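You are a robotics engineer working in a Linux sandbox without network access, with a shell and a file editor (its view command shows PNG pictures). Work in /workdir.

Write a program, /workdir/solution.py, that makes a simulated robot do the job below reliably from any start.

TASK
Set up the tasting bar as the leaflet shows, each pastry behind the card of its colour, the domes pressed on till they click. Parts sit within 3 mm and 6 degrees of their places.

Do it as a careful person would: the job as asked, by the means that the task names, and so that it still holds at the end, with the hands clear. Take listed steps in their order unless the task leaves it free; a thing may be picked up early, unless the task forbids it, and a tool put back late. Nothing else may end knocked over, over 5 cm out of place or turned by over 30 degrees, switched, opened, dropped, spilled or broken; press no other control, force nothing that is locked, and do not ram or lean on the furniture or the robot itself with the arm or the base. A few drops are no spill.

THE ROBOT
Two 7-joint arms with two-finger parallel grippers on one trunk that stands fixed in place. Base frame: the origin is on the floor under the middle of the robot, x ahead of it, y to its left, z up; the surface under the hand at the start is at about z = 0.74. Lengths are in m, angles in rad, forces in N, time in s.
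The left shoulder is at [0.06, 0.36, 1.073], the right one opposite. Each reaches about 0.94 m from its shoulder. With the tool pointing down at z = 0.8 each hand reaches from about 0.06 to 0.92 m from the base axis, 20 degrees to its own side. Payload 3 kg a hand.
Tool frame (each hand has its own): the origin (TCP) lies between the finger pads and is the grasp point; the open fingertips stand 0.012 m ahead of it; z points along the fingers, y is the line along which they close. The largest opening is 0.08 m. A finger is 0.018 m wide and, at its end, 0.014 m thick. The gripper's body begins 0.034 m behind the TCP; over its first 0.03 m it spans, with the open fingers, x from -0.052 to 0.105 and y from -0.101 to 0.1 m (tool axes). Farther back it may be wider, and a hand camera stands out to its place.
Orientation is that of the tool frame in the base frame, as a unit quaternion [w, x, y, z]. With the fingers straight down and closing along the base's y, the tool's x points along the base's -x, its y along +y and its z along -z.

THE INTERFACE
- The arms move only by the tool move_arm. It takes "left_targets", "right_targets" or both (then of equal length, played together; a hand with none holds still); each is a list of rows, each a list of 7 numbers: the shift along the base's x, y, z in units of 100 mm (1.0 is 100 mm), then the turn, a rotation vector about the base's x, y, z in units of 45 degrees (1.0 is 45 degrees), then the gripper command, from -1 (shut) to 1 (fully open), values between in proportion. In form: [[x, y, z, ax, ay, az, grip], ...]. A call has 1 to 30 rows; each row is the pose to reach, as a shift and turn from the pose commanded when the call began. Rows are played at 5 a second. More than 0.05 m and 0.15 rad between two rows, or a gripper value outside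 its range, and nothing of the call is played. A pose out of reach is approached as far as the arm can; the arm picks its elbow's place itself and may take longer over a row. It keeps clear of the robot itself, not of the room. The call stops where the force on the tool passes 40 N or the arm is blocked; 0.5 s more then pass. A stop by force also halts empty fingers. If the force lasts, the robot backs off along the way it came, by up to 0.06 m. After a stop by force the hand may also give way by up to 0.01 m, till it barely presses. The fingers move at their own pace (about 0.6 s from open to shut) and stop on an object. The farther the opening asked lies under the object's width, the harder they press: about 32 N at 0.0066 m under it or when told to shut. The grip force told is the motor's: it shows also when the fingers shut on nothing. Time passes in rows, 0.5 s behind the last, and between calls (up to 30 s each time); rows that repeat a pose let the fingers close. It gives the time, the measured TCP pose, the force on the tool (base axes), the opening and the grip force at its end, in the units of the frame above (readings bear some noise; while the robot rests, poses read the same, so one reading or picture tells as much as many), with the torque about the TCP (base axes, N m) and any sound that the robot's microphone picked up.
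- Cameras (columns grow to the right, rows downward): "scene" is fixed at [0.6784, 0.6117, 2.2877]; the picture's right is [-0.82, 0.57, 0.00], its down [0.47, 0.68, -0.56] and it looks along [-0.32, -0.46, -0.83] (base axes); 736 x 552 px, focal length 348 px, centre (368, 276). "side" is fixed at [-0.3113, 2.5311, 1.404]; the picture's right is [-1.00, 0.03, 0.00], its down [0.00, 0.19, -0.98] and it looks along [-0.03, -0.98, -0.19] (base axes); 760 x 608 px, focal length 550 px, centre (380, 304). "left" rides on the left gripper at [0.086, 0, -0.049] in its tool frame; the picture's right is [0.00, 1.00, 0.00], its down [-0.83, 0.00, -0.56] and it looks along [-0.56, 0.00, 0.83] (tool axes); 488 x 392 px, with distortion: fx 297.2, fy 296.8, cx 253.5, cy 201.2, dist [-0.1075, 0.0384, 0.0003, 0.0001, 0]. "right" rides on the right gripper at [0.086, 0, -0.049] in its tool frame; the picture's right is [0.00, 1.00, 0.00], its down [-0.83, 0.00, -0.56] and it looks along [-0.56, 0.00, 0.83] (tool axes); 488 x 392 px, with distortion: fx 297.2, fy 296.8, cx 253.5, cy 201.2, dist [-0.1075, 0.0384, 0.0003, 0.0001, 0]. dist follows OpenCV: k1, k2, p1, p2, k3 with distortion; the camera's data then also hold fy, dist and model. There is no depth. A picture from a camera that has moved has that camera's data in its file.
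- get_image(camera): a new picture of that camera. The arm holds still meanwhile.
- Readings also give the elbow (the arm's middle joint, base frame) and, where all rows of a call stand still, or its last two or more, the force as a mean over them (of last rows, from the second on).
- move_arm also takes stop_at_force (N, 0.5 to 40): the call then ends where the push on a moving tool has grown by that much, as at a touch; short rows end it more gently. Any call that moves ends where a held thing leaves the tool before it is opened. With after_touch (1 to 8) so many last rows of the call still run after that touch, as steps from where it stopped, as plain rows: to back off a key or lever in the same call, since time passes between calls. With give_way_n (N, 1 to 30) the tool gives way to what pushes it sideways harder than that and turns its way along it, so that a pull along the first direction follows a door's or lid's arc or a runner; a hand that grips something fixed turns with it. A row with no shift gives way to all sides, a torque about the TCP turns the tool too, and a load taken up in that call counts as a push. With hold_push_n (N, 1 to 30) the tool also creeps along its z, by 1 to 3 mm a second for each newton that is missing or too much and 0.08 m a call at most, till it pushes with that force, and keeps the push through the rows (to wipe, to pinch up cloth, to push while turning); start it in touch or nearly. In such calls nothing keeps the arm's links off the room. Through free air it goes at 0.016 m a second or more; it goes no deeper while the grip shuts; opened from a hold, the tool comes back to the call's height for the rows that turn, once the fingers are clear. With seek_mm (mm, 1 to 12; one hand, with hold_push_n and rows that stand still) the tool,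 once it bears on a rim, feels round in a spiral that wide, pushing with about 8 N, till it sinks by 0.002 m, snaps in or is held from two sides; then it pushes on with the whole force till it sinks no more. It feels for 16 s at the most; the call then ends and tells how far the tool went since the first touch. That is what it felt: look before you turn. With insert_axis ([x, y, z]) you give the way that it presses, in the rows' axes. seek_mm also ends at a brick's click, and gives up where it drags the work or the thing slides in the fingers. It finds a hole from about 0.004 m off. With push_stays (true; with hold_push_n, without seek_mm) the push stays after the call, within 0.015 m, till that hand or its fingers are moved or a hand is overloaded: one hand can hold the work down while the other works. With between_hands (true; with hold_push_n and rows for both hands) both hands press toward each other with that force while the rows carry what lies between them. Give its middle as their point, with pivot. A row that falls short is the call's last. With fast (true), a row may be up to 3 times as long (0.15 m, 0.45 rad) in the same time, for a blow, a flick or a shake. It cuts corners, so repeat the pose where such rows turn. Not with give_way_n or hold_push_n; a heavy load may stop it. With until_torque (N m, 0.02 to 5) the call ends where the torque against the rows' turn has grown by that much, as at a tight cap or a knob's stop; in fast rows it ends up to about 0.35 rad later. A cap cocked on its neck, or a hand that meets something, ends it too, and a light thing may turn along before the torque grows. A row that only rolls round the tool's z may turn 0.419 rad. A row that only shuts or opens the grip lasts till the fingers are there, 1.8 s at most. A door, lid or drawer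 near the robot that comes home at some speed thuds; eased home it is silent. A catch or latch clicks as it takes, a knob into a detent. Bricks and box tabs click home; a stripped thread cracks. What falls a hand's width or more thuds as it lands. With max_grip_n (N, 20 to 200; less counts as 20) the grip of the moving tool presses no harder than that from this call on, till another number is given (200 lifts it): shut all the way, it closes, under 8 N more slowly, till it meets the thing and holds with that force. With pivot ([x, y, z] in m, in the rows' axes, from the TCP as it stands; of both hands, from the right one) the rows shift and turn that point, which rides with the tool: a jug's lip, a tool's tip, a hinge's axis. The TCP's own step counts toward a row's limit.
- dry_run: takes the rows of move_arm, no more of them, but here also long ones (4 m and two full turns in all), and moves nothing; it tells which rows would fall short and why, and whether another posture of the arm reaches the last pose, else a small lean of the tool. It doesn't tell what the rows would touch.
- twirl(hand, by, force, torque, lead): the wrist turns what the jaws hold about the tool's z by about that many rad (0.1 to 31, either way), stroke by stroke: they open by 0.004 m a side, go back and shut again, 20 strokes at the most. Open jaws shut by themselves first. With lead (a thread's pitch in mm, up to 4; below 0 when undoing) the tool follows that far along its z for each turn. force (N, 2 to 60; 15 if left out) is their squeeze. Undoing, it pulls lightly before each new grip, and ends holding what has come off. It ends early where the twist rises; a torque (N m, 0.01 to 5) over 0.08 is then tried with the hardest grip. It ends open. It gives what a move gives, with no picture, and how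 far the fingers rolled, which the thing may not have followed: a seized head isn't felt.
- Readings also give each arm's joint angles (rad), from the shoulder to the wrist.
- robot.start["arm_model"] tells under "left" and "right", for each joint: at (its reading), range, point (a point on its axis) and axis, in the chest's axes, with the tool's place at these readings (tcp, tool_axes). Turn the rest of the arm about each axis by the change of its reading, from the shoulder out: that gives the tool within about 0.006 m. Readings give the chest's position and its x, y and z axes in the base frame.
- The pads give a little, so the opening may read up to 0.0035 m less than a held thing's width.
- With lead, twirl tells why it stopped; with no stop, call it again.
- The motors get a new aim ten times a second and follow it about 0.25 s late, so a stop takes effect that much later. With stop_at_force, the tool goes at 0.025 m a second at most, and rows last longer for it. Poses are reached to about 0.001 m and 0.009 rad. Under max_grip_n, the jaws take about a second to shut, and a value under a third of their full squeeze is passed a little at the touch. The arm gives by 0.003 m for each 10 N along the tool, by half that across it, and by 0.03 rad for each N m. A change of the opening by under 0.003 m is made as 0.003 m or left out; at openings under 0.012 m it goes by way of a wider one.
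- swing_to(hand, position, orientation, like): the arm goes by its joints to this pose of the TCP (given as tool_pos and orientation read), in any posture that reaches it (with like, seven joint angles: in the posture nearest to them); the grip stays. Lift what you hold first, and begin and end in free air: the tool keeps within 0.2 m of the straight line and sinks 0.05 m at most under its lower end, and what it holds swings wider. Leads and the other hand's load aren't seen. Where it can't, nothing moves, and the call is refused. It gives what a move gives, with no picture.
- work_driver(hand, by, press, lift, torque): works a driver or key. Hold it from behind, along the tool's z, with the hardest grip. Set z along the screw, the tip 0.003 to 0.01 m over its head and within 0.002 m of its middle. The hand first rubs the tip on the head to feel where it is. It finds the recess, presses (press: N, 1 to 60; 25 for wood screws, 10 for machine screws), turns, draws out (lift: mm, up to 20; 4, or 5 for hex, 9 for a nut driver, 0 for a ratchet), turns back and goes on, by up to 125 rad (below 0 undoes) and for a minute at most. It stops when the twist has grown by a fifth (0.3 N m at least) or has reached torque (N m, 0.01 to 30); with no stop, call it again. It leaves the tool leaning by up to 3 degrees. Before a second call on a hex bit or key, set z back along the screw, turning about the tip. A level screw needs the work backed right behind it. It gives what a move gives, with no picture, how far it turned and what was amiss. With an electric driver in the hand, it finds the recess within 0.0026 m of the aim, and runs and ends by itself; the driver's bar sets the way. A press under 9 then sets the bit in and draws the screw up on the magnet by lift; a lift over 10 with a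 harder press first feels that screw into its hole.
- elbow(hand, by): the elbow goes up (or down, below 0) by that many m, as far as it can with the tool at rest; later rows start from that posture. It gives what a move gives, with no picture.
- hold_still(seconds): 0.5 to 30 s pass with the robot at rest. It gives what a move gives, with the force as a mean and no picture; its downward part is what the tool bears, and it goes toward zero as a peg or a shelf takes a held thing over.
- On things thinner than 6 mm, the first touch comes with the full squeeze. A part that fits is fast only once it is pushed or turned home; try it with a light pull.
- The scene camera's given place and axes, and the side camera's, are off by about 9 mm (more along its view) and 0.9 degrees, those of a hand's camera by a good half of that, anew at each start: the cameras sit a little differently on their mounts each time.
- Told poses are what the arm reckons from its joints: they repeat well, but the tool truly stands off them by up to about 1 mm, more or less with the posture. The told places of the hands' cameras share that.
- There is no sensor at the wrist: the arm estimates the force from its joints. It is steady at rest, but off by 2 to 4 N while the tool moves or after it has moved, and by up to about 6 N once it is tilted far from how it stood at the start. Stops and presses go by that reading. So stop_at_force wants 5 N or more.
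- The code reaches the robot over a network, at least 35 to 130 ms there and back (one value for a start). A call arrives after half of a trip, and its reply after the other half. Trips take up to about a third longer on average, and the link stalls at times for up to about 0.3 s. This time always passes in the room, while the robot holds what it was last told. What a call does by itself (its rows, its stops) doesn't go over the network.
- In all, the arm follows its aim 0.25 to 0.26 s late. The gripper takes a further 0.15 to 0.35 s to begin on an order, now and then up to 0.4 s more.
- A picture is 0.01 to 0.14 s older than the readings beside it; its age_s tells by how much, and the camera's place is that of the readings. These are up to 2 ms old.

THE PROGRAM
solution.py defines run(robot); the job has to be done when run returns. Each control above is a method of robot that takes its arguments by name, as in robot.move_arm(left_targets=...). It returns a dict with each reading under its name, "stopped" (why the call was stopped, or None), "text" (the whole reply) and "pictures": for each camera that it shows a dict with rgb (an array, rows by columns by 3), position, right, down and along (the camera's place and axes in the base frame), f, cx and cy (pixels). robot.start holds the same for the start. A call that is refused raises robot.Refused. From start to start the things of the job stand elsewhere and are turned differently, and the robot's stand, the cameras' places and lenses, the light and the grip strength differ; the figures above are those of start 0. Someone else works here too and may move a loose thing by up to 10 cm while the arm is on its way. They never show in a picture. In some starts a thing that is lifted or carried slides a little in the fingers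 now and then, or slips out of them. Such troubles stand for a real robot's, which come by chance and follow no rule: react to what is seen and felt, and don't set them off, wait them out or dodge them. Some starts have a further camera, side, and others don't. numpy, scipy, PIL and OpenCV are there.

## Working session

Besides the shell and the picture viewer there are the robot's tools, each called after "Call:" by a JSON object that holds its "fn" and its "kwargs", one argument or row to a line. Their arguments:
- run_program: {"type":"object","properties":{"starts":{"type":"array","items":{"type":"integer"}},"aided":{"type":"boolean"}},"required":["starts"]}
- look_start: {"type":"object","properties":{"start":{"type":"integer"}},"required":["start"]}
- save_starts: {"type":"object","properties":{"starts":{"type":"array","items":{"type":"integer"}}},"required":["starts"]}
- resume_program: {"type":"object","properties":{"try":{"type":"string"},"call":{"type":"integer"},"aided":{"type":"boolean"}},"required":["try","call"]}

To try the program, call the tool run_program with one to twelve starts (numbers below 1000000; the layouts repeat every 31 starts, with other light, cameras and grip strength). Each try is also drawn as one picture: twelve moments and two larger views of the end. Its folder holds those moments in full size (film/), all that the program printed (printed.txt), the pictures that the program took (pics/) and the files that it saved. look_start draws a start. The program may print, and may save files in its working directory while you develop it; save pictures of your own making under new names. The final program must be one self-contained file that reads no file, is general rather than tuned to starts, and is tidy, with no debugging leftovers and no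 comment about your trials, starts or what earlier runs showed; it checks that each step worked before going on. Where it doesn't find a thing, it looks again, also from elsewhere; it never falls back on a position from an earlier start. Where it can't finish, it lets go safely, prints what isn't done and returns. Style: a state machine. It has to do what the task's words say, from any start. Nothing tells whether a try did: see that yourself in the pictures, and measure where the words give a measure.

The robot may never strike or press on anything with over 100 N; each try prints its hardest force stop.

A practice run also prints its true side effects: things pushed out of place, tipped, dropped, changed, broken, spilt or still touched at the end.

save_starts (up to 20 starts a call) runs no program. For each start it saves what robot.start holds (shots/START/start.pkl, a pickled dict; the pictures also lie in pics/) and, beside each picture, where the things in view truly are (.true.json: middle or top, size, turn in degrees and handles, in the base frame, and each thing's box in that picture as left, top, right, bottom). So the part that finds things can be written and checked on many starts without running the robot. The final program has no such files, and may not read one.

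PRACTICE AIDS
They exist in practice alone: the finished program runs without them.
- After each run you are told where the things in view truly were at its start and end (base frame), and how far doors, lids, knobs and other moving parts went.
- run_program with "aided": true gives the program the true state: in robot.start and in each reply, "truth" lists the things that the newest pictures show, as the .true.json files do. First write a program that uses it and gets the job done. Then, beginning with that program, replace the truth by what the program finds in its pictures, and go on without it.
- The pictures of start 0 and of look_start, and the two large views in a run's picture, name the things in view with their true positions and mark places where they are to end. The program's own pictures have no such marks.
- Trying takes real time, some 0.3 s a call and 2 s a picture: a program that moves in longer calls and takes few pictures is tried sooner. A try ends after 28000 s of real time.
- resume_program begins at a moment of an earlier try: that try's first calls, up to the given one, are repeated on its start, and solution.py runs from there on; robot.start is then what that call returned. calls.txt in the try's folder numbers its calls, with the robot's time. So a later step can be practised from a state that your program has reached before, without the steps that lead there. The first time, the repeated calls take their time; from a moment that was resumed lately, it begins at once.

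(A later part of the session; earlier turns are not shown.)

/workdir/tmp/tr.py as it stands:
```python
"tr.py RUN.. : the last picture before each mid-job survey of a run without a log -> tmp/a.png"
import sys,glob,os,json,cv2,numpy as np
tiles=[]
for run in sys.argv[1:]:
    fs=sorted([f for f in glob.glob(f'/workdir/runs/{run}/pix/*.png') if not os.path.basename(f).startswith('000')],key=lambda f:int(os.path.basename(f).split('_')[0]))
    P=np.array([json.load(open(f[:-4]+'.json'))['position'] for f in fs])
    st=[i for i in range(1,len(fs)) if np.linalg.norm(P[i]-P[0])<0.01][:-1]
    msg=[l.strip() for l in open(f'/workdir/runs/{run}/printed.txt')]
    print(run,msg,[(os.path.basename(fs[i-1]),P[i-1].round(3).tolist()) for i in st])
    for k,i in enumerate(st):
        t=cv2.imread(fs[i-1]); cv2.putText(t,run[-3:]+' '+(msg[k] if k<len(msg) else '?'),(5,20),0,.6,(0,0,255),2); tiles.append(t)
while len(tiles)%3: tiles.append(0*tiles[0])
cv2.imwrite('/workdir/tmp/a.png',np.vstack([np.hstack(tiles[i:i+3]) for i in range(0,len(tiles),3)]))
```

View /workdir/tmp/a.png

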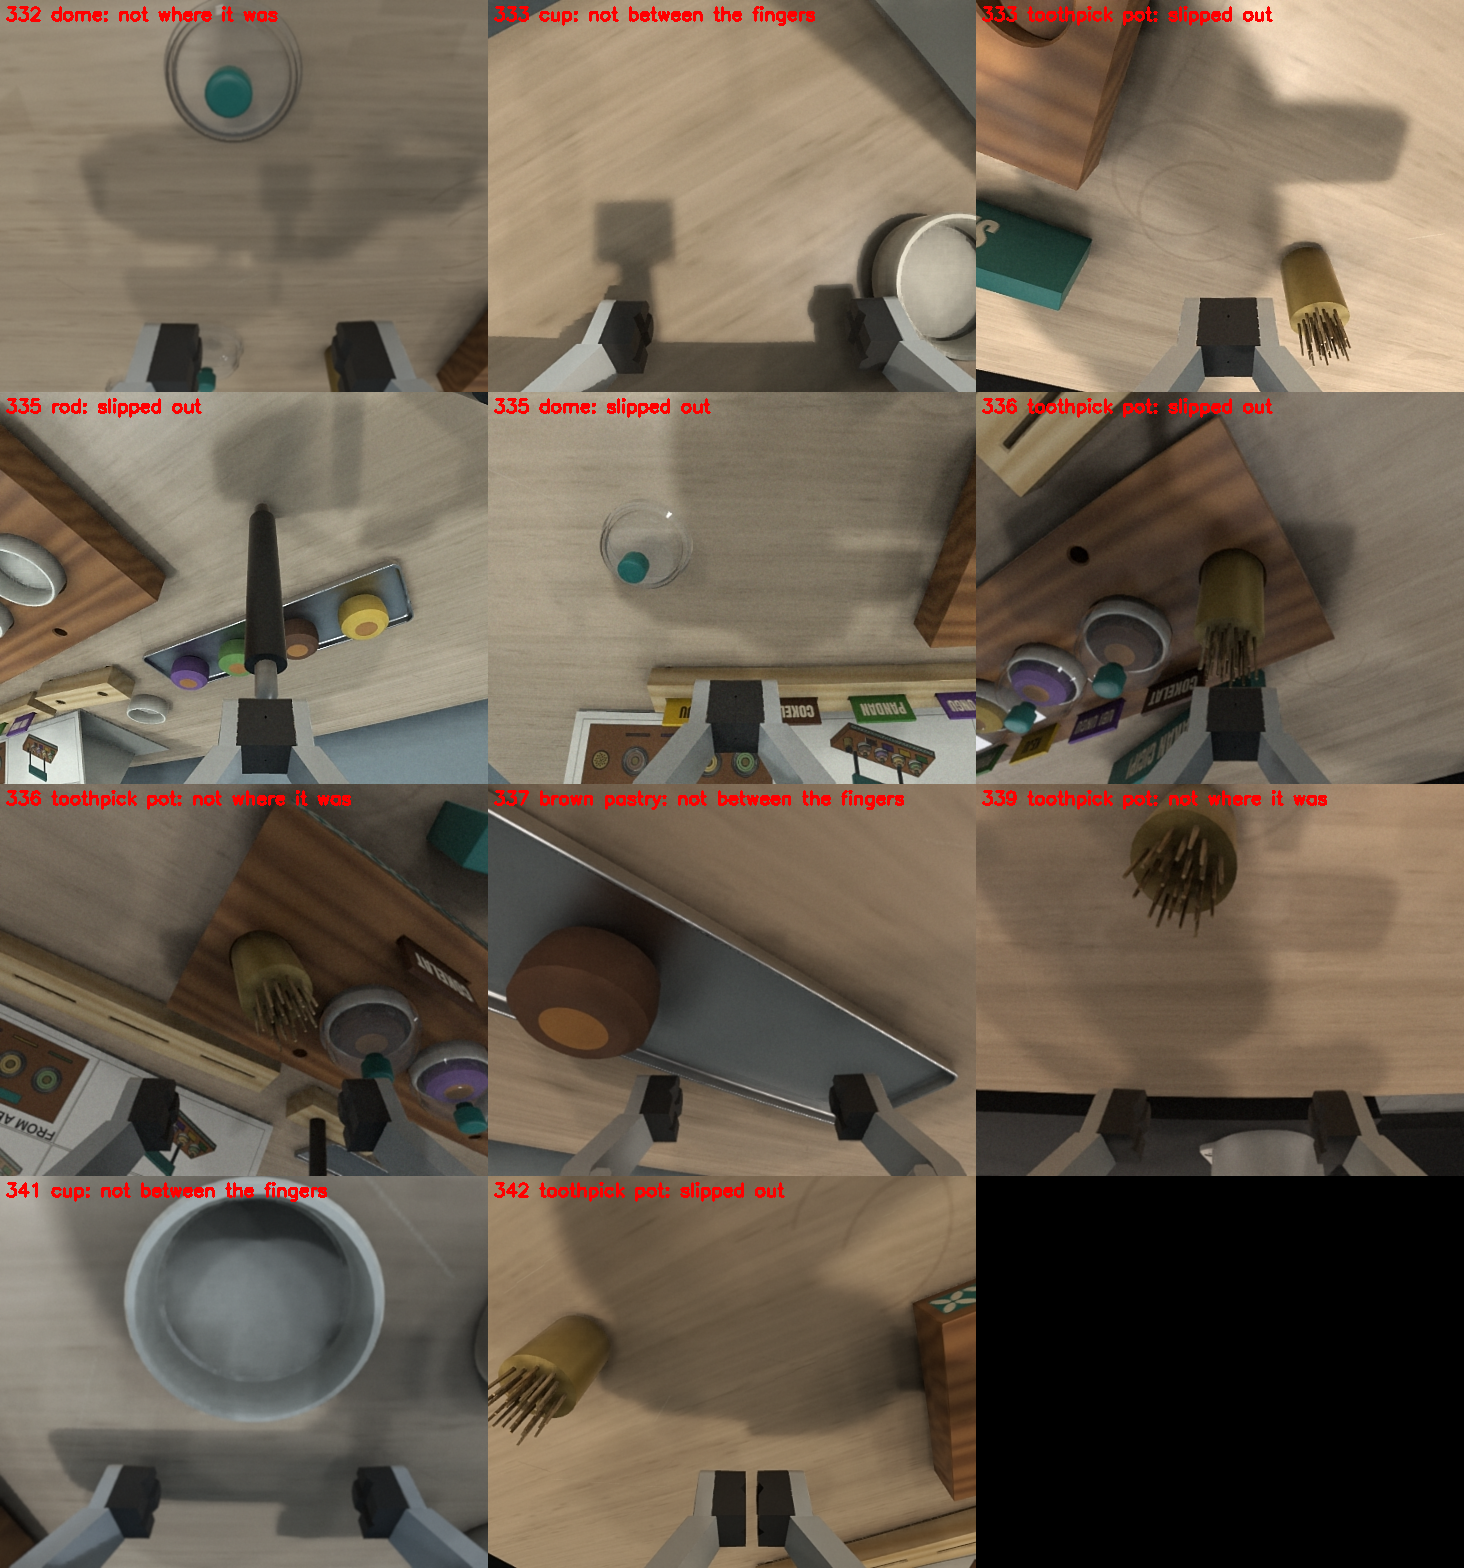

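Call:
{"fn": "run_program", "kwargs": {
  "starts": [344,345,346,347,348,349,350,351,352,353,354,355]
}}

```text
start 344: the program ran to its end; ended at 877 s after 639 calls; force stops 0; side effects: none; picture: runs/058_start344/film.png
truly, at the start (base frame, m): tasting board middle [0.605, 0.022, 0.755], turned -88.0 degrees; sample cup middle [0.499, 0.336, 0.75], turned -16.0 degrees; green bakpia pastry middle [0.742, 0.191, 0.756], turned 88.0 degrees; green flavour card middle [0.78, -0.24, 0.768], turned -90.0 degrees; sample cup middle [0.44, 0.2, 0.75], turned 10.0 degrees; yellow bakpia pastry middle [0.745, 0.311, 0.756], turned 88.0 degrees; yellow flavour card middle [0.78, -0.4, 0.768], turned -90.0 degrees; sample cup middle [0.603, 0.303, 0.75], turned -41.0 degrees; purple bakpia pastry middle [0.74, 0.131, 0.756], turned 88.0 degrees; purple flavour card middle [0.78, -0.16, 0.768], turned -90.0 degrees; sample cup middle [0.884, 0.066, 0.75], turned 119.0 degrees; brown bakpia pastry middle [0.744, 0.251, 0.756], turned 88.0 degrees; brown flavour card middle [0.78, -0.32, 0.768], turned -90.0 degrees; sign rod middle [0.755, 0.042, 0.813], turned 104.0 degrees; sign rod middle [0.772, -0.026, 0.813], turned 104.0 degrees; tasting sign middle [0.404, -0.014, 0.762], turned -81.0 degrees
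truly, at the end (base frame, m): tasting board middle [0.605, 0.022, 0.755], turned -87.0 degrees; sample cup middle [0.605, 0.01, 0.772], turned -14.0 degrees; green bakpia pastry middle [0.597, 0.167, 0.779], turned 88.0 degrees; green flavour card middle [0.546, 0.164, 0.776], turned -88.0 degrees; sample cup middle [0.601, 0.089, 0.772], turned 13.0 degrees; yellow bakpia pastry middle [0.602, 0.089, 0.779], turned 92.0 degrees; yellow flavour card middle [0.549, 0.086, 0.776], turned -87.0 degrees; sample cup middle [0.597, 0.167, 0.772], turned -38.0 degrees; purple bakpia pastry middle [0.604, 0.011, 0.779], turned 92.0 degrees; purple flavour card middle [0.553, 0.009, 0.776], turned -87.0 degrees; sample cup middle [0.609, -0.066, 0.772], turned 171.0 degrees; brown bakpia pastry middle [0.608, -0.067, 0.779], turned 92.0 degrees; brown flavour card middle [0.558, -0.069, 0.776], turned -87.0 degrees; sign rod middle [0.655, 0.125, 0.82], turned 105.0 degrees; sign rod middle [0.664, -0.075, 0.82], turned 106.0 degrees; tasting sign middle [0.659, 0.024, 0.893], turned -87.0 degrees

start 345: the program ran to its end; ended at 981 s after 678 calls; force stops 0; side effects: none; picture: runs/058_start345/film.png
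truly, at the start (base frame, m): tasting board middle [0.613, 0.045, 0.755], turned 94.0 degrees; sample cup middle [0.568, 0.444, 0.75], turned -27.0 degrees; green bakpia pastry middle [0.846, 0.261, 0.756], turned 91.0 degrees; green flavour card middle [0.783, -0.147, 0.768], turned -89.0 degrees; sample cup middle [0.564, 0.337, 0.75], turned -149.0 degrees; yellow bakpia pastry middle [0.844, 0.381, 0.756], turned 91.0 degrees; yellow flavour card middle [0.786, -0.307, 0.768], turned -89.0 degrees; sample cup middle [0.455, 0.267, 0.75], turned 38.0 degrees; purple bakpia pastry middle [0.847, 0.201, 0.756], turned 91.0 degrees; purple flavour card middle [0.782, -0.067, 0.768], turned -89.0 degrees; sample cup middle [0.731, 0.408, 0.75], turned -145.0 degrees; brown bakpia pastry middle [0.845, 0.321, 0.756], turned 91.0 degrees; brown flavour card middle [0.784, -0.227, 0.768], turned -89.0 degrees; sign rod middle [0.759, 0.108, 0.813], turned 108.0 degrees; sign rod middle [0.781, 0.041, 0.813], turned 108.0 degrees; tasting sign middle [0.489, -0.071, 0.762], turned -92.0 degrees
truly, at the end (base frame, m): tasting board middle [0.613, 0.045, 0.755], turned 94.0 degrees; sample cup middle [0.622, -0.099, 0.772], turned -23.0 degrees; green bakpia pastry middle [0.623, -0.1, 0.779], turned 95.0 degrees; green flavour card middle [0.673, -0.096, 0.776], turned 94.0 degrees; sample cup middle [0.607, 0.135, 0.772], turned -145.0 degrees; yellow bakpia pastry middle [0.617, -0.02, 0.779], turned 94.0 degrees; yellow flavour card middle [0.668, -0.018, 0.776], turned 94.0 degrees; sample cup middle [0.617, -0.022, 0.772], turned 41.0 degrees; purple bakpia pastry middle [0.613, 0.056, 0.779], turned 96.0 degrees; purple flavour card middle [0.663, 0.059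, 0.776], turned 94.0 degrees; sample cup middle [0.612, 0.056, 0.772], turned -141.0 degrees; brown bakpia pastry middle [0.607, 0.134, 0.779], turned 95.0 degrees; brown flavour card middle [0.658, 0.138, 0.776], turned 93.0 degrees; sign rod middle [0.565, -0.058, 0.82], turned 111.0 degrees; sign rod middle [0.551, 0.141, 0.82], turned 112.0 degrees; tasting sign middle [0.558, 0.041, 0.893], turned -86.0 degrees

start 346: the program ran to its end; ended at 1029 s after 733 calls; force stops 0; side effects: none; picture: runs/058_start346/film.png
truly, at the start (base frame, m): tasting board middle [0.62, 0.053, 0.755], turned -93.0 degrees; sample cup middle [0.529, 0.377, 0.75], turned 37.0 degrees; green bakpia pastry middle [0.893, 0.156, 0.756], turned 104.0 degrees; green flavour card middle [0.767, -0.149, 0.768], turned -86.0 degrees; sample cup middle [0.406, 0.356, 0.75], turned 112.0 degrees; yellow bakpia pastry middle [0.864, 0.273, 0.756], turned 104.0 degrees; yellow flavour card middle [0.777, -0.308, 0.768], turned -86.0 degrees; purple bakpia pastry middle [0.908, 0.098, 0.756], turned 104.0 degrees; purple flavour card middle [0.761, -0.069, 0.768], turned -86.0 degrees; sample cup middle [0.657, 0.338, 0.75], turned 154.0 degrees; brown bakpia pastry middle [0.879, 0.215, 0.756], turned 104.0 degrees; brown flavour card middle [0.772, -0.229, 0.768], turned -86.0 degrees; sign rod middle [0.753, 0.156, 0.813], turned 83.0 degrees; sign rod middle [0.744, 0.087, 0.813], turned 83.0 degrees; tasting sign middle [0.359, 0.267, 0.762], turned 169.0 degrees; toothpick pot middle [0.448, 0.036, 0.772], turned -98.0 degrees
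truly, at the end (base frame, m): tasting board middle [0.62, 0.053, 0.755], turned -93.0 degrees; sample cup middle [0.622, 0.121, 0.772], turned 34.0 degrees; green bakpia pastry middle [0.625, 0.198, 0.779], turned 39.0 degrees; green flavour card middle [0.574, 0.2, 0.776], turned -93.0 degrees; sample cup middle [0.615, -0.036, 0.772], turned 109.0 degrees; yellow bakpia pastry middle [0.622, 0.121, 0.779], turned 102.0 degrees; yellow flavour card middle [0.571, 0.122, 0.776], turned -93.0 degrees; sample cup middle [0.619, 0.043, 0.772], turned -152.0 degrees; purple bakpia pastry middle [0.619, 0.042, 0.779], turned 150.0 degrees; purple flavour card middle [0.566, 0.045, 0.776], turned -93.0 degrees; sample cup middle [0.626, 0.199, 0.772], turned 150.0 degrees; brown bakpia pastry middle [0.615, -0.036, 0.779], turned 71.0 degrees; brown flavour card middle [0.564, -0.033, 0.776], turned -93.0 degrees; sign rod middle [0.679, 0.151, 0.82], turned 79.0 degrees; sign rod middle [0.67, -0.049, 0.82], turned 80.0 degrees; tasting sign middle [0.674, 0.051, 0.893], turned -92.0 degrees
toothpick pot: not where it was

start 347: the program ran to its end; ended at 878 s after 644 calls; force stops 0; side effects: none; picture: runs/058_start347/film.png
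truly, at the start (base frame, m): tasting board middle [0.628, -0.043, 0.755], turned -92.0 degrees; sample cup middle [0.726, 0.395, 0.75], turned -100.0 degrees; green bakpia pastry middle [0.827, 0.157, 0.756], turned 87.0 degrees; green flavour card middle [0.747, -0.228, 0.768], turned -90.0 degrees; sample cup middle [0.47, 0.305, 0.75], turned -62.0 degrees; yellow bakpia pastry middle [0.832, 0.277, 0.756], turned 87.0 degrees; yellow flavour card middle [0.746, -0.388, 0.768], turned -90.0 degrees; sample cup middle [0.383, 0.029, 0.75], turned 58.0 degrees; purple bakpia pastry middle [0.824, 0.097, 0.756], turned 87.0 degrees; purple flavour card middle [0.747, -0.148, 0.768], turned -90.0 degrees; sample cup middle [0.656, 0.298, 0.75], turned 149.0 degrees; brown bakpia pastry middle [0.829, 0.217, 0.756], turned 87.0 degrees; brown flavour card middle [0.746, -0.308, 0.768], turned -90.0 degrees; sign rod middle [0.769, 0.013, 0.813], turned 90.0 degrees; sign rod middle [0.77, -0.057, 0.813], turned 90.0 degrees; tasting sign middle [0.379, -0.085, 0.762], turned -155.0 degrees
truly, at the end (base frame, m): tasting board middle [0.628, -0.043, 0.755], turned -92.0 degrees; sample cup middle [0.63, 0.024, 0.772], turned -102.0 degrees; green bakpia pastry middle [0.633, 0.102, 0.779], turned 86.0 degrees; green flavour card middle [0.582, 0.104, 0.776], turned -92.0 degrees; sample cup middle [0.625, -0.132, 0.772], turned -46.0 degrees; yellow bakpia pastry middle [0.63, 0.024, 0.779], turned 87.0 degrees; yellow flavour card middle [0.578, 0.026, 0.776], turned -92.0 degrees; sample cup middle [0.628, -0.054, 0.772], turned 56.0 degrees; purple bakpia pastry middle [0.628, -0.054, 0.779], turned 84.0 degrees; purple flavour card middle [0.576, -0.053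, 0.776], turned -92.0 degrees; sample cup middle [0.632, 0.101, 0.772], turned 147.0 degrees; brown bakpia pastry middle [0.625, -0.132, 0.779], turned 83.0 degrees; brown flavour card middle [0.574, -0.13, 0.776], turned -92.0 degrees; sign rod middle [0.686, 0.055, 0.819], turned 89.0 degrees; sign rod middle [0.679, -0.145, 0.819], turned 90.0 degrees; tasting sign middle [0.683, -0.046, 0.892], turned 88.0 degrees

start 348: the program ran to its end; ended at 983 s after 679 calls; force stops 0; side effects: none; picture: runs/058_start348/film.png
truly, at the start (base frame, m): tasting board middle [0.633, 0.053, 0.755], turned -89.0 degrees; sample cup middle [0.357, 0.306, 0.75], turned 158.0 degrees; green bakpia pastry middle [0.836, 0.261, 0.756], turned 63.0 degrees; green flavour card middle [0.771, -0.126, 0.768], turned -87.0 degrees; sample cup middle [0.584, 0.373, 0.75], turned 119.0 degrees; yellow bakpia pastry middle [0.891, 0.367, 0.756], turned 63.0 degrees; yellow flavour card middle [0.779, -0.286, 0.768], turned -87.0 degrees; sample cup middle [0.45, 0.043, 0.75], turned 164.0 degrees; purple bakpia pastry middle [0.809, 0.207, 0.756], turned 63.0 degrees; purple flavour card middle [0.767, -0.046, 0.768], turned -87.0 degrees; sample cup middle [0.404, 0.216, 0.75], turned 26.0 degrees; brown bakpia pastry middle [0.863, 0.314, 0.756], turned 63.0 degrees; brown flavour card middle [0.775, -0.206, 0.768], turned -87.0 degrees; sign rod middle [0.748, 0.11, 0.813], turned 95.0 degrees; sign rod middle [0.754, 0.04, 0.813], turned 95.0 degrees; tasting sign middle [0.515, 0.016, 0.762], turned -91.0 degrees
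truly, at the end (base frame, m): tasting board middle [0.633, 0.053, 0.755], turned -89.0 degrees; sample cup middle [0.634, -0.036, 0.772], turned 139.0 degrees; green bakpia pastry middle [0.629, 0.198, 0.779], turned 63.0 degrees; green flavour card middle [0.579, 0.196, 0.776], turned -89.0 degrees; sample cup middle [0.629, 0.197, 0.772], turned 120.0 degrees; yellow bakpia pastry middle [0.631, 0.119, 0.779], turned 65.0 degrees; yellow flavour card middle [0.579, 0.118, 0.776], turned -89.0 degrees; sample cup middle [0.632, 0.041, 0.772], turned 165.0 degrees; purple bakpia pastry middle [0.633, 0.041, 0.779], turned 63.0 degrees; purple flavour card middle [0.58, 0.041, 0.776], turned -89.0 degrees; sample cup middle [0.631, 0.119, 0.772], turned 31.0 degrees; brown bakpia pastry middle [0.635, -0.036, 0.779], turned 65.0 degrees; brown flavour card middle [0.582, -0.038, 0.776], turned -89.0 degrees; sign rod middle [0.686, 0.154, 0.819], turned 98.0 degrees; sign rod middle [0.69, -0.046, 0.819], turned 95.0 degrees; tasting sign middle [0.688, 0.055, 0.892], turned -89.0 degrees

start 349: the program ran to its end; ended at 1050 s after 757 calls; force stops 0; side effects: none; picture: runs/058_start349/film.png
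truly, at the start (base frame, m): tasting board middle [0.647, -0.11, 0.755], turned -90.0 degrees; sample cup middle [0.537, 0.234, 0.75], turned 65.0 degrees; green bakpia pastry middle [0.775, 0.11, 0.756], turned 90.0 degrees; green flavour card middle [0.783, -0.314, 0.768], turned -89.0 degrees; sample cup middle [0.865, 0.294, 0.75], turned -150.0 degrees; yellow bakpia pastry middle [0.775, 0.23, 0.756], turned 90.0 degrees; yellow flavour card middle [0.786, -0.474, 0.768], turned -89.0 degrees; sample cup middle [0.668, 0.223, 0.75], turned -11.0 degrees; purple bakpia pastry middle [0.775, 0.05, 0.756], turned 90.0 degrees; purple flavour card middle [0.782, -0.234, 0.768], turned -89.0 degrees; sample cup middle [0.58, 0.138, 0.75], turned -84.0 degrees; brown bakpia pastry middle [0.775, 0.17, 0.756], turned 90.0 degrees; brown flavour card middle [0.785, -0.394, 0.768], turned -89.0 degrees; sign rod middle [0.771, -0.058, 0.813], turned 101.0 degrees; sign rod middle [0.784, -0.126, 0.813], turned 101.0 degrees; tasting sign middle [0.395, -0.257, 0.762], turned -77.0 degrees
truly, at the end (base frame, m): tasting board middle [0.647, -0.11, 0.755], turned -90.0 degrees; sample cup middle [0.647, -0.043, 0.772], turned 67.0 degrees; green bakpia pastry middle [0.647, 0.035, 0.779], turned 95.0 degrees; green flavour card middle [0.595, 0.035, 0.776], turned -90.0 degrees; sample cup middle [0.647, -0.199, 0.772], turned -153.0 degrees; yellow bakpia pastry middle [0.647, -0.043, 0.779], turned 92.0 degrees; yellow flavour card middle [0.724, -0.328, 0.757], turned -94.0 degrees; sample cup middle [0.647, -0.12, 0.772], turned -11.0 degrees; purple bakpia pastry middle [0.648, -0.121, 0.779], turned 93.0 degrees; purple flavour card middle [0.595, -0.121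, 0.776], turned -90.0 degrees; sample cup middle [0.648, 0.034, 0.772], turned -84.0 degrees; brown bakpia pastry middle [0.647, -0.199, 0.779], turned 91.0 degrees; brown flavour card middle [0.595, -0.199, 0.776], turned -90.0 degrees; sign rod middle [0.702, -0.01, 0.82], turned 102.0 degrees; sign rod middle [0.702, -0.21, 0.82], turned 105.0 degrees; tasting sign middle [0.703, -0.109, 0.893], turned -90.0 degrees
yellow card: slipped out
Not done: yellow card

start 350: the program ran to its end; ended at 1048 s after 751 calls; force stops 0; side effects: none; picture: runs/058_start350/film.png
truly, at the start (base frame, m): tasting board middle [0.628, -0.104, 0.755], turned -88.0 degrees; sample cup middle [0.92, 0.233, 0.75], turned -145.0 degrees; green bakpia pastry middle [0.766, 0.098, 0.756], turned 87.0 degrees; green flavour card middle [0.778, -0.294, 0.768], turned -88.0 degrees; sample cup middle [0.445, 0.041, 0.75], turned -89.0 degrees; yellow bakpia pastry middle [0.771, 0.218, 0.756], turned 87.0 degrees; yellow flavour card middle [0.784, -0.454, 0.768], turned -88.0 degrees; sample cup middle [0.665, 0.203, 0.75], turned -72.0 degrees; purple bakpia pastry middle [0.763, 0.038, 0.756], turned 87.0 degrees; purple flavour card middle [0.776, -0.214, 0.768], turned -88.0 degrees; sample cup middle [0.536, 0.26, 0.75], turned 30.0 degrees; brown bakpia pastry middle [0.769, 0.158, 0.756], turned 87.0 degrees; brown flavour card middle [0.781, -0.374, 0.768], turned -88.0 degrees; sign rod middle [0.757, -0.057, 0.813], turned 108.0 degrees; sign rod middle [0.779, -0.124, 0.813], turned 108.0 degrees; tasting sign middle [0.438, -0.133, 0.762], turned 90.0 degrees
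truly, at the end (base frame, m): tasting board middle [0.628, -0.104, 0.755], turned -88.0 degrees; sample cup middle [0.631, -0.194, 0.772], turned -141.0 degrees; green bakpia pastry middle [0.622, 0.042, 0.779], turned 89.0 degrees; green flavour card middle [0.572, 0.039, 0.776], turned -88.0 degrees; sample cup middle [0.623, 0.04, 0.772], turned -87.0 degrees; yellow bakpia pastry middle [0.626, -0.038, 0.779], turned 90.0 degrees; yellow flavour card middle [0.574, -0.039, 0.776], turned -88.0 degrees; sample cup middle [0.625, -0.038, 0.772], turned -70.0 degrees; purple bakpia pastry middle [0.628, -0.115, 0.779], turned 89.0 degrees; purple flavour card middle [0.575, -0.117, 0.776], turned -88.0 degrees; sample cup middle [0.628, -0.116, 0.772], turned 33.0 degrees; brown bakpia pastry middle [0.631, -0.193, 0.779], turned 91.0 degrees; brown flavour card middle [0.579, -0.195, 0.776], turned -89.0 degrees; sign rod middle [0.68, -0.002, 0.819], turned 110.0 degrees; sign rod middle [0.687, -0.202, 0.819], turned 112.0 degrees; tasting sign middle [0.683, -0.102, 0.892], turned 92.0 degrees
dome: has not clicked

start 351: the program ran to its end; ended at 860 s after 615 calls; force stops 0; side effects: none; picture: runs/058_start351/film.png
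truly, at the start (base frame, m): tasting board middle [0.574, -0.008, 0.755], turned -97.0 degrees; sample cup middle [0.811, 0.459, 0.75], turned 5.0 degrees; green bakpia pastry middle [0.749, 0.207, 0.756], turned 91.0 degrees; green flavour card middle [0.722, -0.158, 0.768], turned -89.0 degrees; sample cup middle [0.874, 0.236, 0.75], turned 154.0 degrees; yellow bakpia pastry middle [0.746, 0.327, 0.756], turned 91.0 degrees; yellow flavour card middle [0.723, -0.318, 0.768], turned -89.0 degrees; sample cup middle [0.482, 0.357, 0.75], turned -43.0 degrees; purple bakpia pastry middle [0.75, 0.147, 0.756], turned 91.0 degrees; purple flavour card middle [0.721, -0.078, 0.768], turned -89.0 degrees; sample cup middle [0.63, 0.419, 0.75], turned -102.0 degrees; brown bakpia pastry middle [0.747, 0.267, 0.756], turned 91.0 degrees; brown flavour card middle [0.722, -0.238, 0.768], turned -89.0 degrees; sign rod middle [0.78, 0.055, 0.813], turned 90.0 degrees; sign rod middle [0.78, -0.015, 0.813], turned 90.0 degrees; tasting sign middle [0.363, 0.01, 0.762], turned -109.0 degrees
truly, at the end (base frame, m): tasting board middle [0.574, -0.007, 0.755], turned -97.0 degrees; sample cup middle [0.573, -0.019, 0.772], turned 8.0 degrees; green bakpia pastry middle [0.592, 0.137, 0.779], turned 88.0 degrees; green flavour card middle [0.54, 0.142, 0.776], turned -97.0 degrees; sample cup middle [0.564, -0.095, 0.772], turned 157.0 degrees; yellow bakpia pastry middle [0.582, 0.06, 0.779], turned 93.0 degrees; yellow flavour card middle [0.531, 0.065, 0.776], turned -96.0 degrees; sample cup middle [0.581, 0.059, 0.772], turned -39.0 degrees; purple bakpia pastry middle [0.572, -0.018, 0.779], turned 84.0 degrees; purple flavour card middle [0.522, -0.013, 0.776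], turned -97.0 degrees; sample cup middle [0.591, 0.137, 0.772], turned -99.0 degrees; brown bakpia pastry middle [0.564, -0.096, 0.779], turned 98.0 degrees; brown flavour card middle [0.513, -0.089, 0.776], turned -97.0 degrees; sign rod middle [0.616, -0.113, 0.819], turned 93.0 degrees; sign rod middle [0.64, 0.085, 0.819], turned 92.0 degrees; tasting sign middle [0.628, -0.013, 0.892], turned -97.0 degrees

start 352: the program ran to its end; ended at 1000 s after 724 calls; force stops 0; side effects: none; picture: runs/058_start352/film.png
truly, at the start (base frame, m): tasting board middle [0.615, -0.011, 0.755], turned -93.0 degrees; sample cup middle [0.471, 0.047, 0.75], turned -81.0 degrees; green bakpia pastry middle [0.823, 0.156, 0.756], turned 88.0 degrees; green flavour card middle [0.78, -0.24, 0.768], turned -90.0 degrees; sample cup middle [0.608, 0.359, 0.75], turned 68.0 degrees; yellow bakpia pastry middle [0.827, 0.276, 0.756], turned 88.0 degrees; yellow flavour card middle [0.78, -0.4, 0.768], turned -90.0 degrees; sample cup middle [0.495, 0.306, 0.75], turned 127.0 degrees; purple bakpia pastry middle [0.821, 0.096, 0.756], turned 88.0 degrees; purple flavour card middle [0.78, -0.16, 0.768], turned -90.0 degrees; sample cup middle [0.756, 0.361, 0.75], turned -86.0 degrees; brown bakpia pastry middle [0.825, 0.216, 0.756], turned 88.0 degrees; brown flavour card middle [0.78, -0.32, 0.768], turned -90.0 degrees; sign rod middle [0.79, -0.004, 0.813], turned 89.0 degrees; sign rod middle [0.789, -0.074, 0.813], turned 89.0 degrees; tasting sign middle [0.349, -0.143, 0.762], turned -70.0 degrees
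truly, at the end (base frame, m): tasting board middle [0.615, -0.011, 0.755], turned -93.0 degrees; sample cup middle [0.618, 0.055, 0.772], turned -84.0 degrees; green bakpia pastry middle [0.623, 0.134, 0.779], turned 85.0 degrees; green flavour card middle [0.571, 0.136, 0.776], turned -93.0 degrees; sample cup middle [0.622, 0.133, 0.772], turned 65.0 degrees; yellow bakpia pastry middle [0.619, 0.056, 0.779], turned 82.0 degrees; yellow flavour card middle [0.566, 0.058, 0.776], turned -93.0 degrees; sample cup middle [0.61, -0.1, 0.772], turned 124.0 degrees; purple bakpia pastry middle [0.615, -0.022, 0.779], turned 84.0 degrees; purple flavour card middle [0.562, -0.02, 0.776], turned -93.0 degrees; sample cup middle [0.614, -0.023, 0.772], turned -89.0 degrees; brown bakpia pastry middle [0.611, -0.1, 0.779], turned 84.0 degrees; brown flavour card middle [0.559, -0.097, 0.776], turned -93.0 degrees; sign rod middle [0.675, 0.086, 0.819], turned 85.0 degrees; sign rod middle [0.665, -0.113, 0.819], turned 86.0 degrees; tasting sign middle [0.67, -0.014, 0.892], turned -93.0 degrees
sign: slipped out

start 353: the program ran to its end; ended at 896 s after 627 calls; force stops 0; side effects: none; picture: runs/058_start353/film.png
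truly, at the start (base frame, m): tasting board middle [0.667, 0.075, 0.755], turned -94.0 degrees; sample cup middle [0.592, 0.366, 0.75], turned -141.0 degrees; green bakpia pastry middle [0.83, 0.346, 0.756], turned 83.0 degrees; green flavour card middle [0.846, -0.109, 0.768], turned -90.0 degrees; sample cup middle [0.42, 0.468, 0.75], turned -18.0 degrees; yellow bakpia pastry middle [0.844, 0.466, 0.756], turned 83.0 degrees; yellow flavour card middle [0.847, -0.269, 0.768], turned -90.0 degrees; sample cup middle [0.593, 0.467, 0.75], turned 57.0 degrees; purple bakpia pastry middle [0.822, 0.287, 0.756], turned 83.0 degrees; purple flavour card middle [0.846, -0.029, 0.768], turned -90.0 degrees; sample cup middle [0.693, 0.461, 0.75], turned -97.0 degrees; brown bakpia pastry middle [0.837, 0.406, 0.756], turned 83.0 degrees; brown flavour card middle [0.846, -0.189, 0.768], turned -90.0 degrees; sign rod middle [0.841, 0.18, 0.813], turned 74.0 degrees; sign rod middle [0.822, 0.112, 0.813], turned 74.0 degrees; tasting sign middle [0.555, 0.1, 0.762], turned -90.0 degrees
truly, at the end (base frame, m): tasting board middle [0.667, 0.075, 0.755], turned -94.0 degrees; sample cup middle [0.676, 0.22, 0.772], turned -146.0 degrees; green bakpia pastry middle [0.676, 0.22, 0.779], turned 79.0 degrees; green flavour card middle [0.625, 0.223, 0.776], turned -94.0 degrees; sample cup middle [0.662, -0.014, 0.772], turned -21.0 degrees; yellow bakpia pastry middle [0.672, 0.142, 0.779], turned 81.0 degrees; yellow flavour card middle [0.62, 0.146, 0.776], turned -94.0 degrees; sample cup middle [0.667, 0.064, 0.772], turned 53.0 degrees; purple bakpia pastry middle [0.666, 0.064, 0.779], turned 82.0 degrees; purple flavour card middle [0.614, 0.068, 0.776],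 turned -94.0 degrees; sample cup middle [0.672, 0.143, 0.772], turned -100.0 degrees; brown bakpia pastry middle [0.661, -0.013, 0.779], turned 81.0 degrees; brown flavour card middle [0.609, -0.01, 0.776], turned -94.0 degrees; sign rod middle [0.715, -0.028, 0.82], turned 71.0 degrees; sign rod middle [0.729, 0.171, 0.82], turned 70.0 degrees; tasting sign middle [0.722, 0.072, 0.893], turned -94.0 degrees

start 354: the program ran to its end; ended at 1245 s after 840 calls; force stops 0; side effects: none; picture: runs/058_start354/film.png
truly, at the start (base frame, m): tasting board middle [0.647, -0.165, 0.755], turned -89.0 degrees; sample cup middle [0.819, 0.275, 0.75], turned -35.0 degrees; green bakpia pastry middle [0.802, 0.058, 0.756], turned 92.0 degrees; green flavour card middle [0.783, -0.39, 0.768], turned -92.0 degrees; sample cup middle [0.689, 0.155, 0.75], turned -3.0 degrees; yellow bakpia pastry middle [0.797, 0.178, 0.756], turned 92.0 degrees; yellow flavour card middle [0.776, -0.55, 0.768], turned -92.0 degrees; sample cup middle [0.551, 0.119, 0.75], turned -28.0 degrees; purple bakpia pastry middle [0.805, -0.002, 0.756], turned 92.0 degrees; purple flavour card middle [0.786, -0.311, 0.768], turned -92.0 degrees; sample cup middle [0.523, 0.295, 0.75], turned -179.0 degrees; brown bakpia pastry middle [0.8, 0.118, 0.756], turned 92.0 degrees; brown flavour card middle [0.779, -0.47, 0.768], turned -92.0 degrees; sign rod middle [0.798, -0.1, 0.813], turned 88.0 degrees; sign rod middle [0.795, -0.17, 0.813], turned 88.0 degrees; tasting sign middle [0.36, -0.169, 0.762], turned 25.0 degrees
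truly, at the end (base frame, m): tasting board middle [0.647, -0.165, 0.755], turned -89.0 degrees; sample cup middle [0.646, -0.176, 0.772], turned -31.0 degrees; green bakpia pastry middle [0.646, -0.019, 0.779], turned 94.0 degrees; green flavour card middle [0.594, -0.021, 0.776], turned -89.0 degrees; sample cup middle [0.646, -0.098, 0.772], turned -2.0 degrees; yellow bakpia pastry middle [0.646, -0.098, 0.779], turned 92.0 degrees; yellow flavour card middle [0.594, -0.098, 0.776], turned -89.0 degrees; sample cup middle [0.644, -0.02, 0.772], turned -26.0 degrees; purple bakpia pastry middle [0.648, -0.175, 0.779], turned 94.0 degrees; purple flavour card middle [0.596, -0.176, 0.776], turned -89.0 degrees; sample cup middle [0.648, -0.254, 0.772], turned -158.0 degrees; brown bakpia pastry middle [0.648, -0.254, 0.779], turned 24.0 degrees; brown flavour card middle [0.597, -0.254, 0.776], turned -89.0 degrees; sign rod middle [0.701, -0.064, 0.819], turned 88.0 degrees; sign rod middle [0.704, -0.264, 0.819], turned 90.0 degrees; tasting sign middle [0.702, -0.164, 0.892], turned 91.0 degrees
brown pastry: slipped out
brown pastry: slipped out
brown pastry: not between the fingers

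start 355: the program ran to its end; ended at 914 s after 662 calls; force stops 0; side effects: none; picture: runs/058_start355/film.png
truly, at the start (base frame, m): tasting board middle [0.642, 0.154, 0.755], turned -91.0 degrees; sample cup middle [0.645, 0.484, 0.75], turned -150.0 degrees; green bakpia pastry middle [0.793, 0.362, 0.756], turned 85.0 degrees; green flavour card middle [0.778, -0.065, 0.768], turned -89.0 degrees; sample cup middle [0.367, 0.223, 0.75], turned 61.0 degrees; yellow bakpia pastry middle [0.803, 0.482, 0.756], turned 85.0 degrees; yellow flavour card middle [0.78, -0.225, 0.768], turned -89.0 degrees; sample cup middle [0.807, 0.603, 0.75], turned -142.0 degrees; purple bakpia pastry middle [0.789, 0.302, 0.756], turned 85.0 degrees; purple flavour card middle [0.776, 0.015, 0.768], turned -89.0 degrees; sample cup middle [0.379, 0.498, 0.75], turned 3.0 degrees; brown bakpia pastry middle [0.798, 0.422, 0.756], turned 85.0 degrees; brown flavour card middle [0.779, -0.145, 0.768], turned -89.0 degrees; sign rod middle [0.778, 0.172, 0.813], turned 90.0 degrees; sign rod middle [0.777, 0.102, 0.813], turned 90.0 degrees; tasting sign middle [0.513, 0.15, 0.762], turned -104.0 degrees
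truly, at the end (base frame, m): tasting board middle [0.642, 0.154, 0.755], turned -91.0 degrees; sample cup middle [0.645, 0.299, 0.772], turned -152.0 degrees; green bakpia pastry middle [0.645, 0.299, 0.779], turned 83.0 degrees; green flavour card middle [0.593, 0.3, 0.776], turned -91.0 degrees; sample cup middle [0.643, 0.221, 0.772], turned 60.0 degrees; yellow bakpia pastry middle [0.643, 0.221, 0.779], turned 84.0 degrees; yellow flavour card middle [0.593, 0.222, 0.776], turned -91.0 degrees; sample cup middle [0.64, 0.064, 0.772], turned -143.0 degrees; purple bakpia pastry middle [0.642, 0.143, 0.779], turned 84.0 degrees; purple flavour card middle [0.591, 0.144, 0.776], turned -91.0 degrees; sample cup middle [0.642, 0.143, 0.772], turned 2.0 degrees; brown bakpia pastry middle [0.64, 0.065, 0.779], turned 80.0 degrees; brown flavour card middle [0.589, 0.066, 0.776], turned -91.0 degrees; sign rod middle [0.699, 0.253, 0.82], turned 88.0 degrees; sign rod middle [0.695, 0.053, 0.82], turned 88.0 degrees; tasting sign middle [0.697, 0.152, 0.893], turned -91.0 degrees
```

```bash
cd /workdir; for r in runs/058_*; do mkdir -p $r/pix; cp $r/pics/* $r/pix/; done; python3 tmp/tr.py $(cd runs; ls -d 058_*)
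```

```text
058_start344 [] []
058_start345 [] []
058_start346 ['toothpick pot: not where it was'] [('578_right.png', [0.534, 0.035, 0.893])]
058_start347 [] []
058_start348 [] []
058_start349 ['yellow card: slipped out', 'Not done: yellow card'] [('479_right.png', [0.613, -0.294, 0.912]), ('615_right.png', [0.669, -0.122, 0.916])]
058_start350 ['dome: has not clicked'] [('436_right.png', [0.569, 0.042, 0.965])]
058_start351 [] []
058_start352 ['sign: slipped out'] [('643_left.png', [0.306, -0.019, 0.855])]
058_start353 [] []
058_start354 ['brown pastry: slipped out', 'brown pastry: slipped out', 'brown pastry: not between the fingers'] [('285_left.png', [0.726, 0.181, 0.817]), ('357_left.png', [0.703, 0.12, 0.817]), ('424_left.png', [0.768, 0.209, 0.79])]
058_start355 [] []
```

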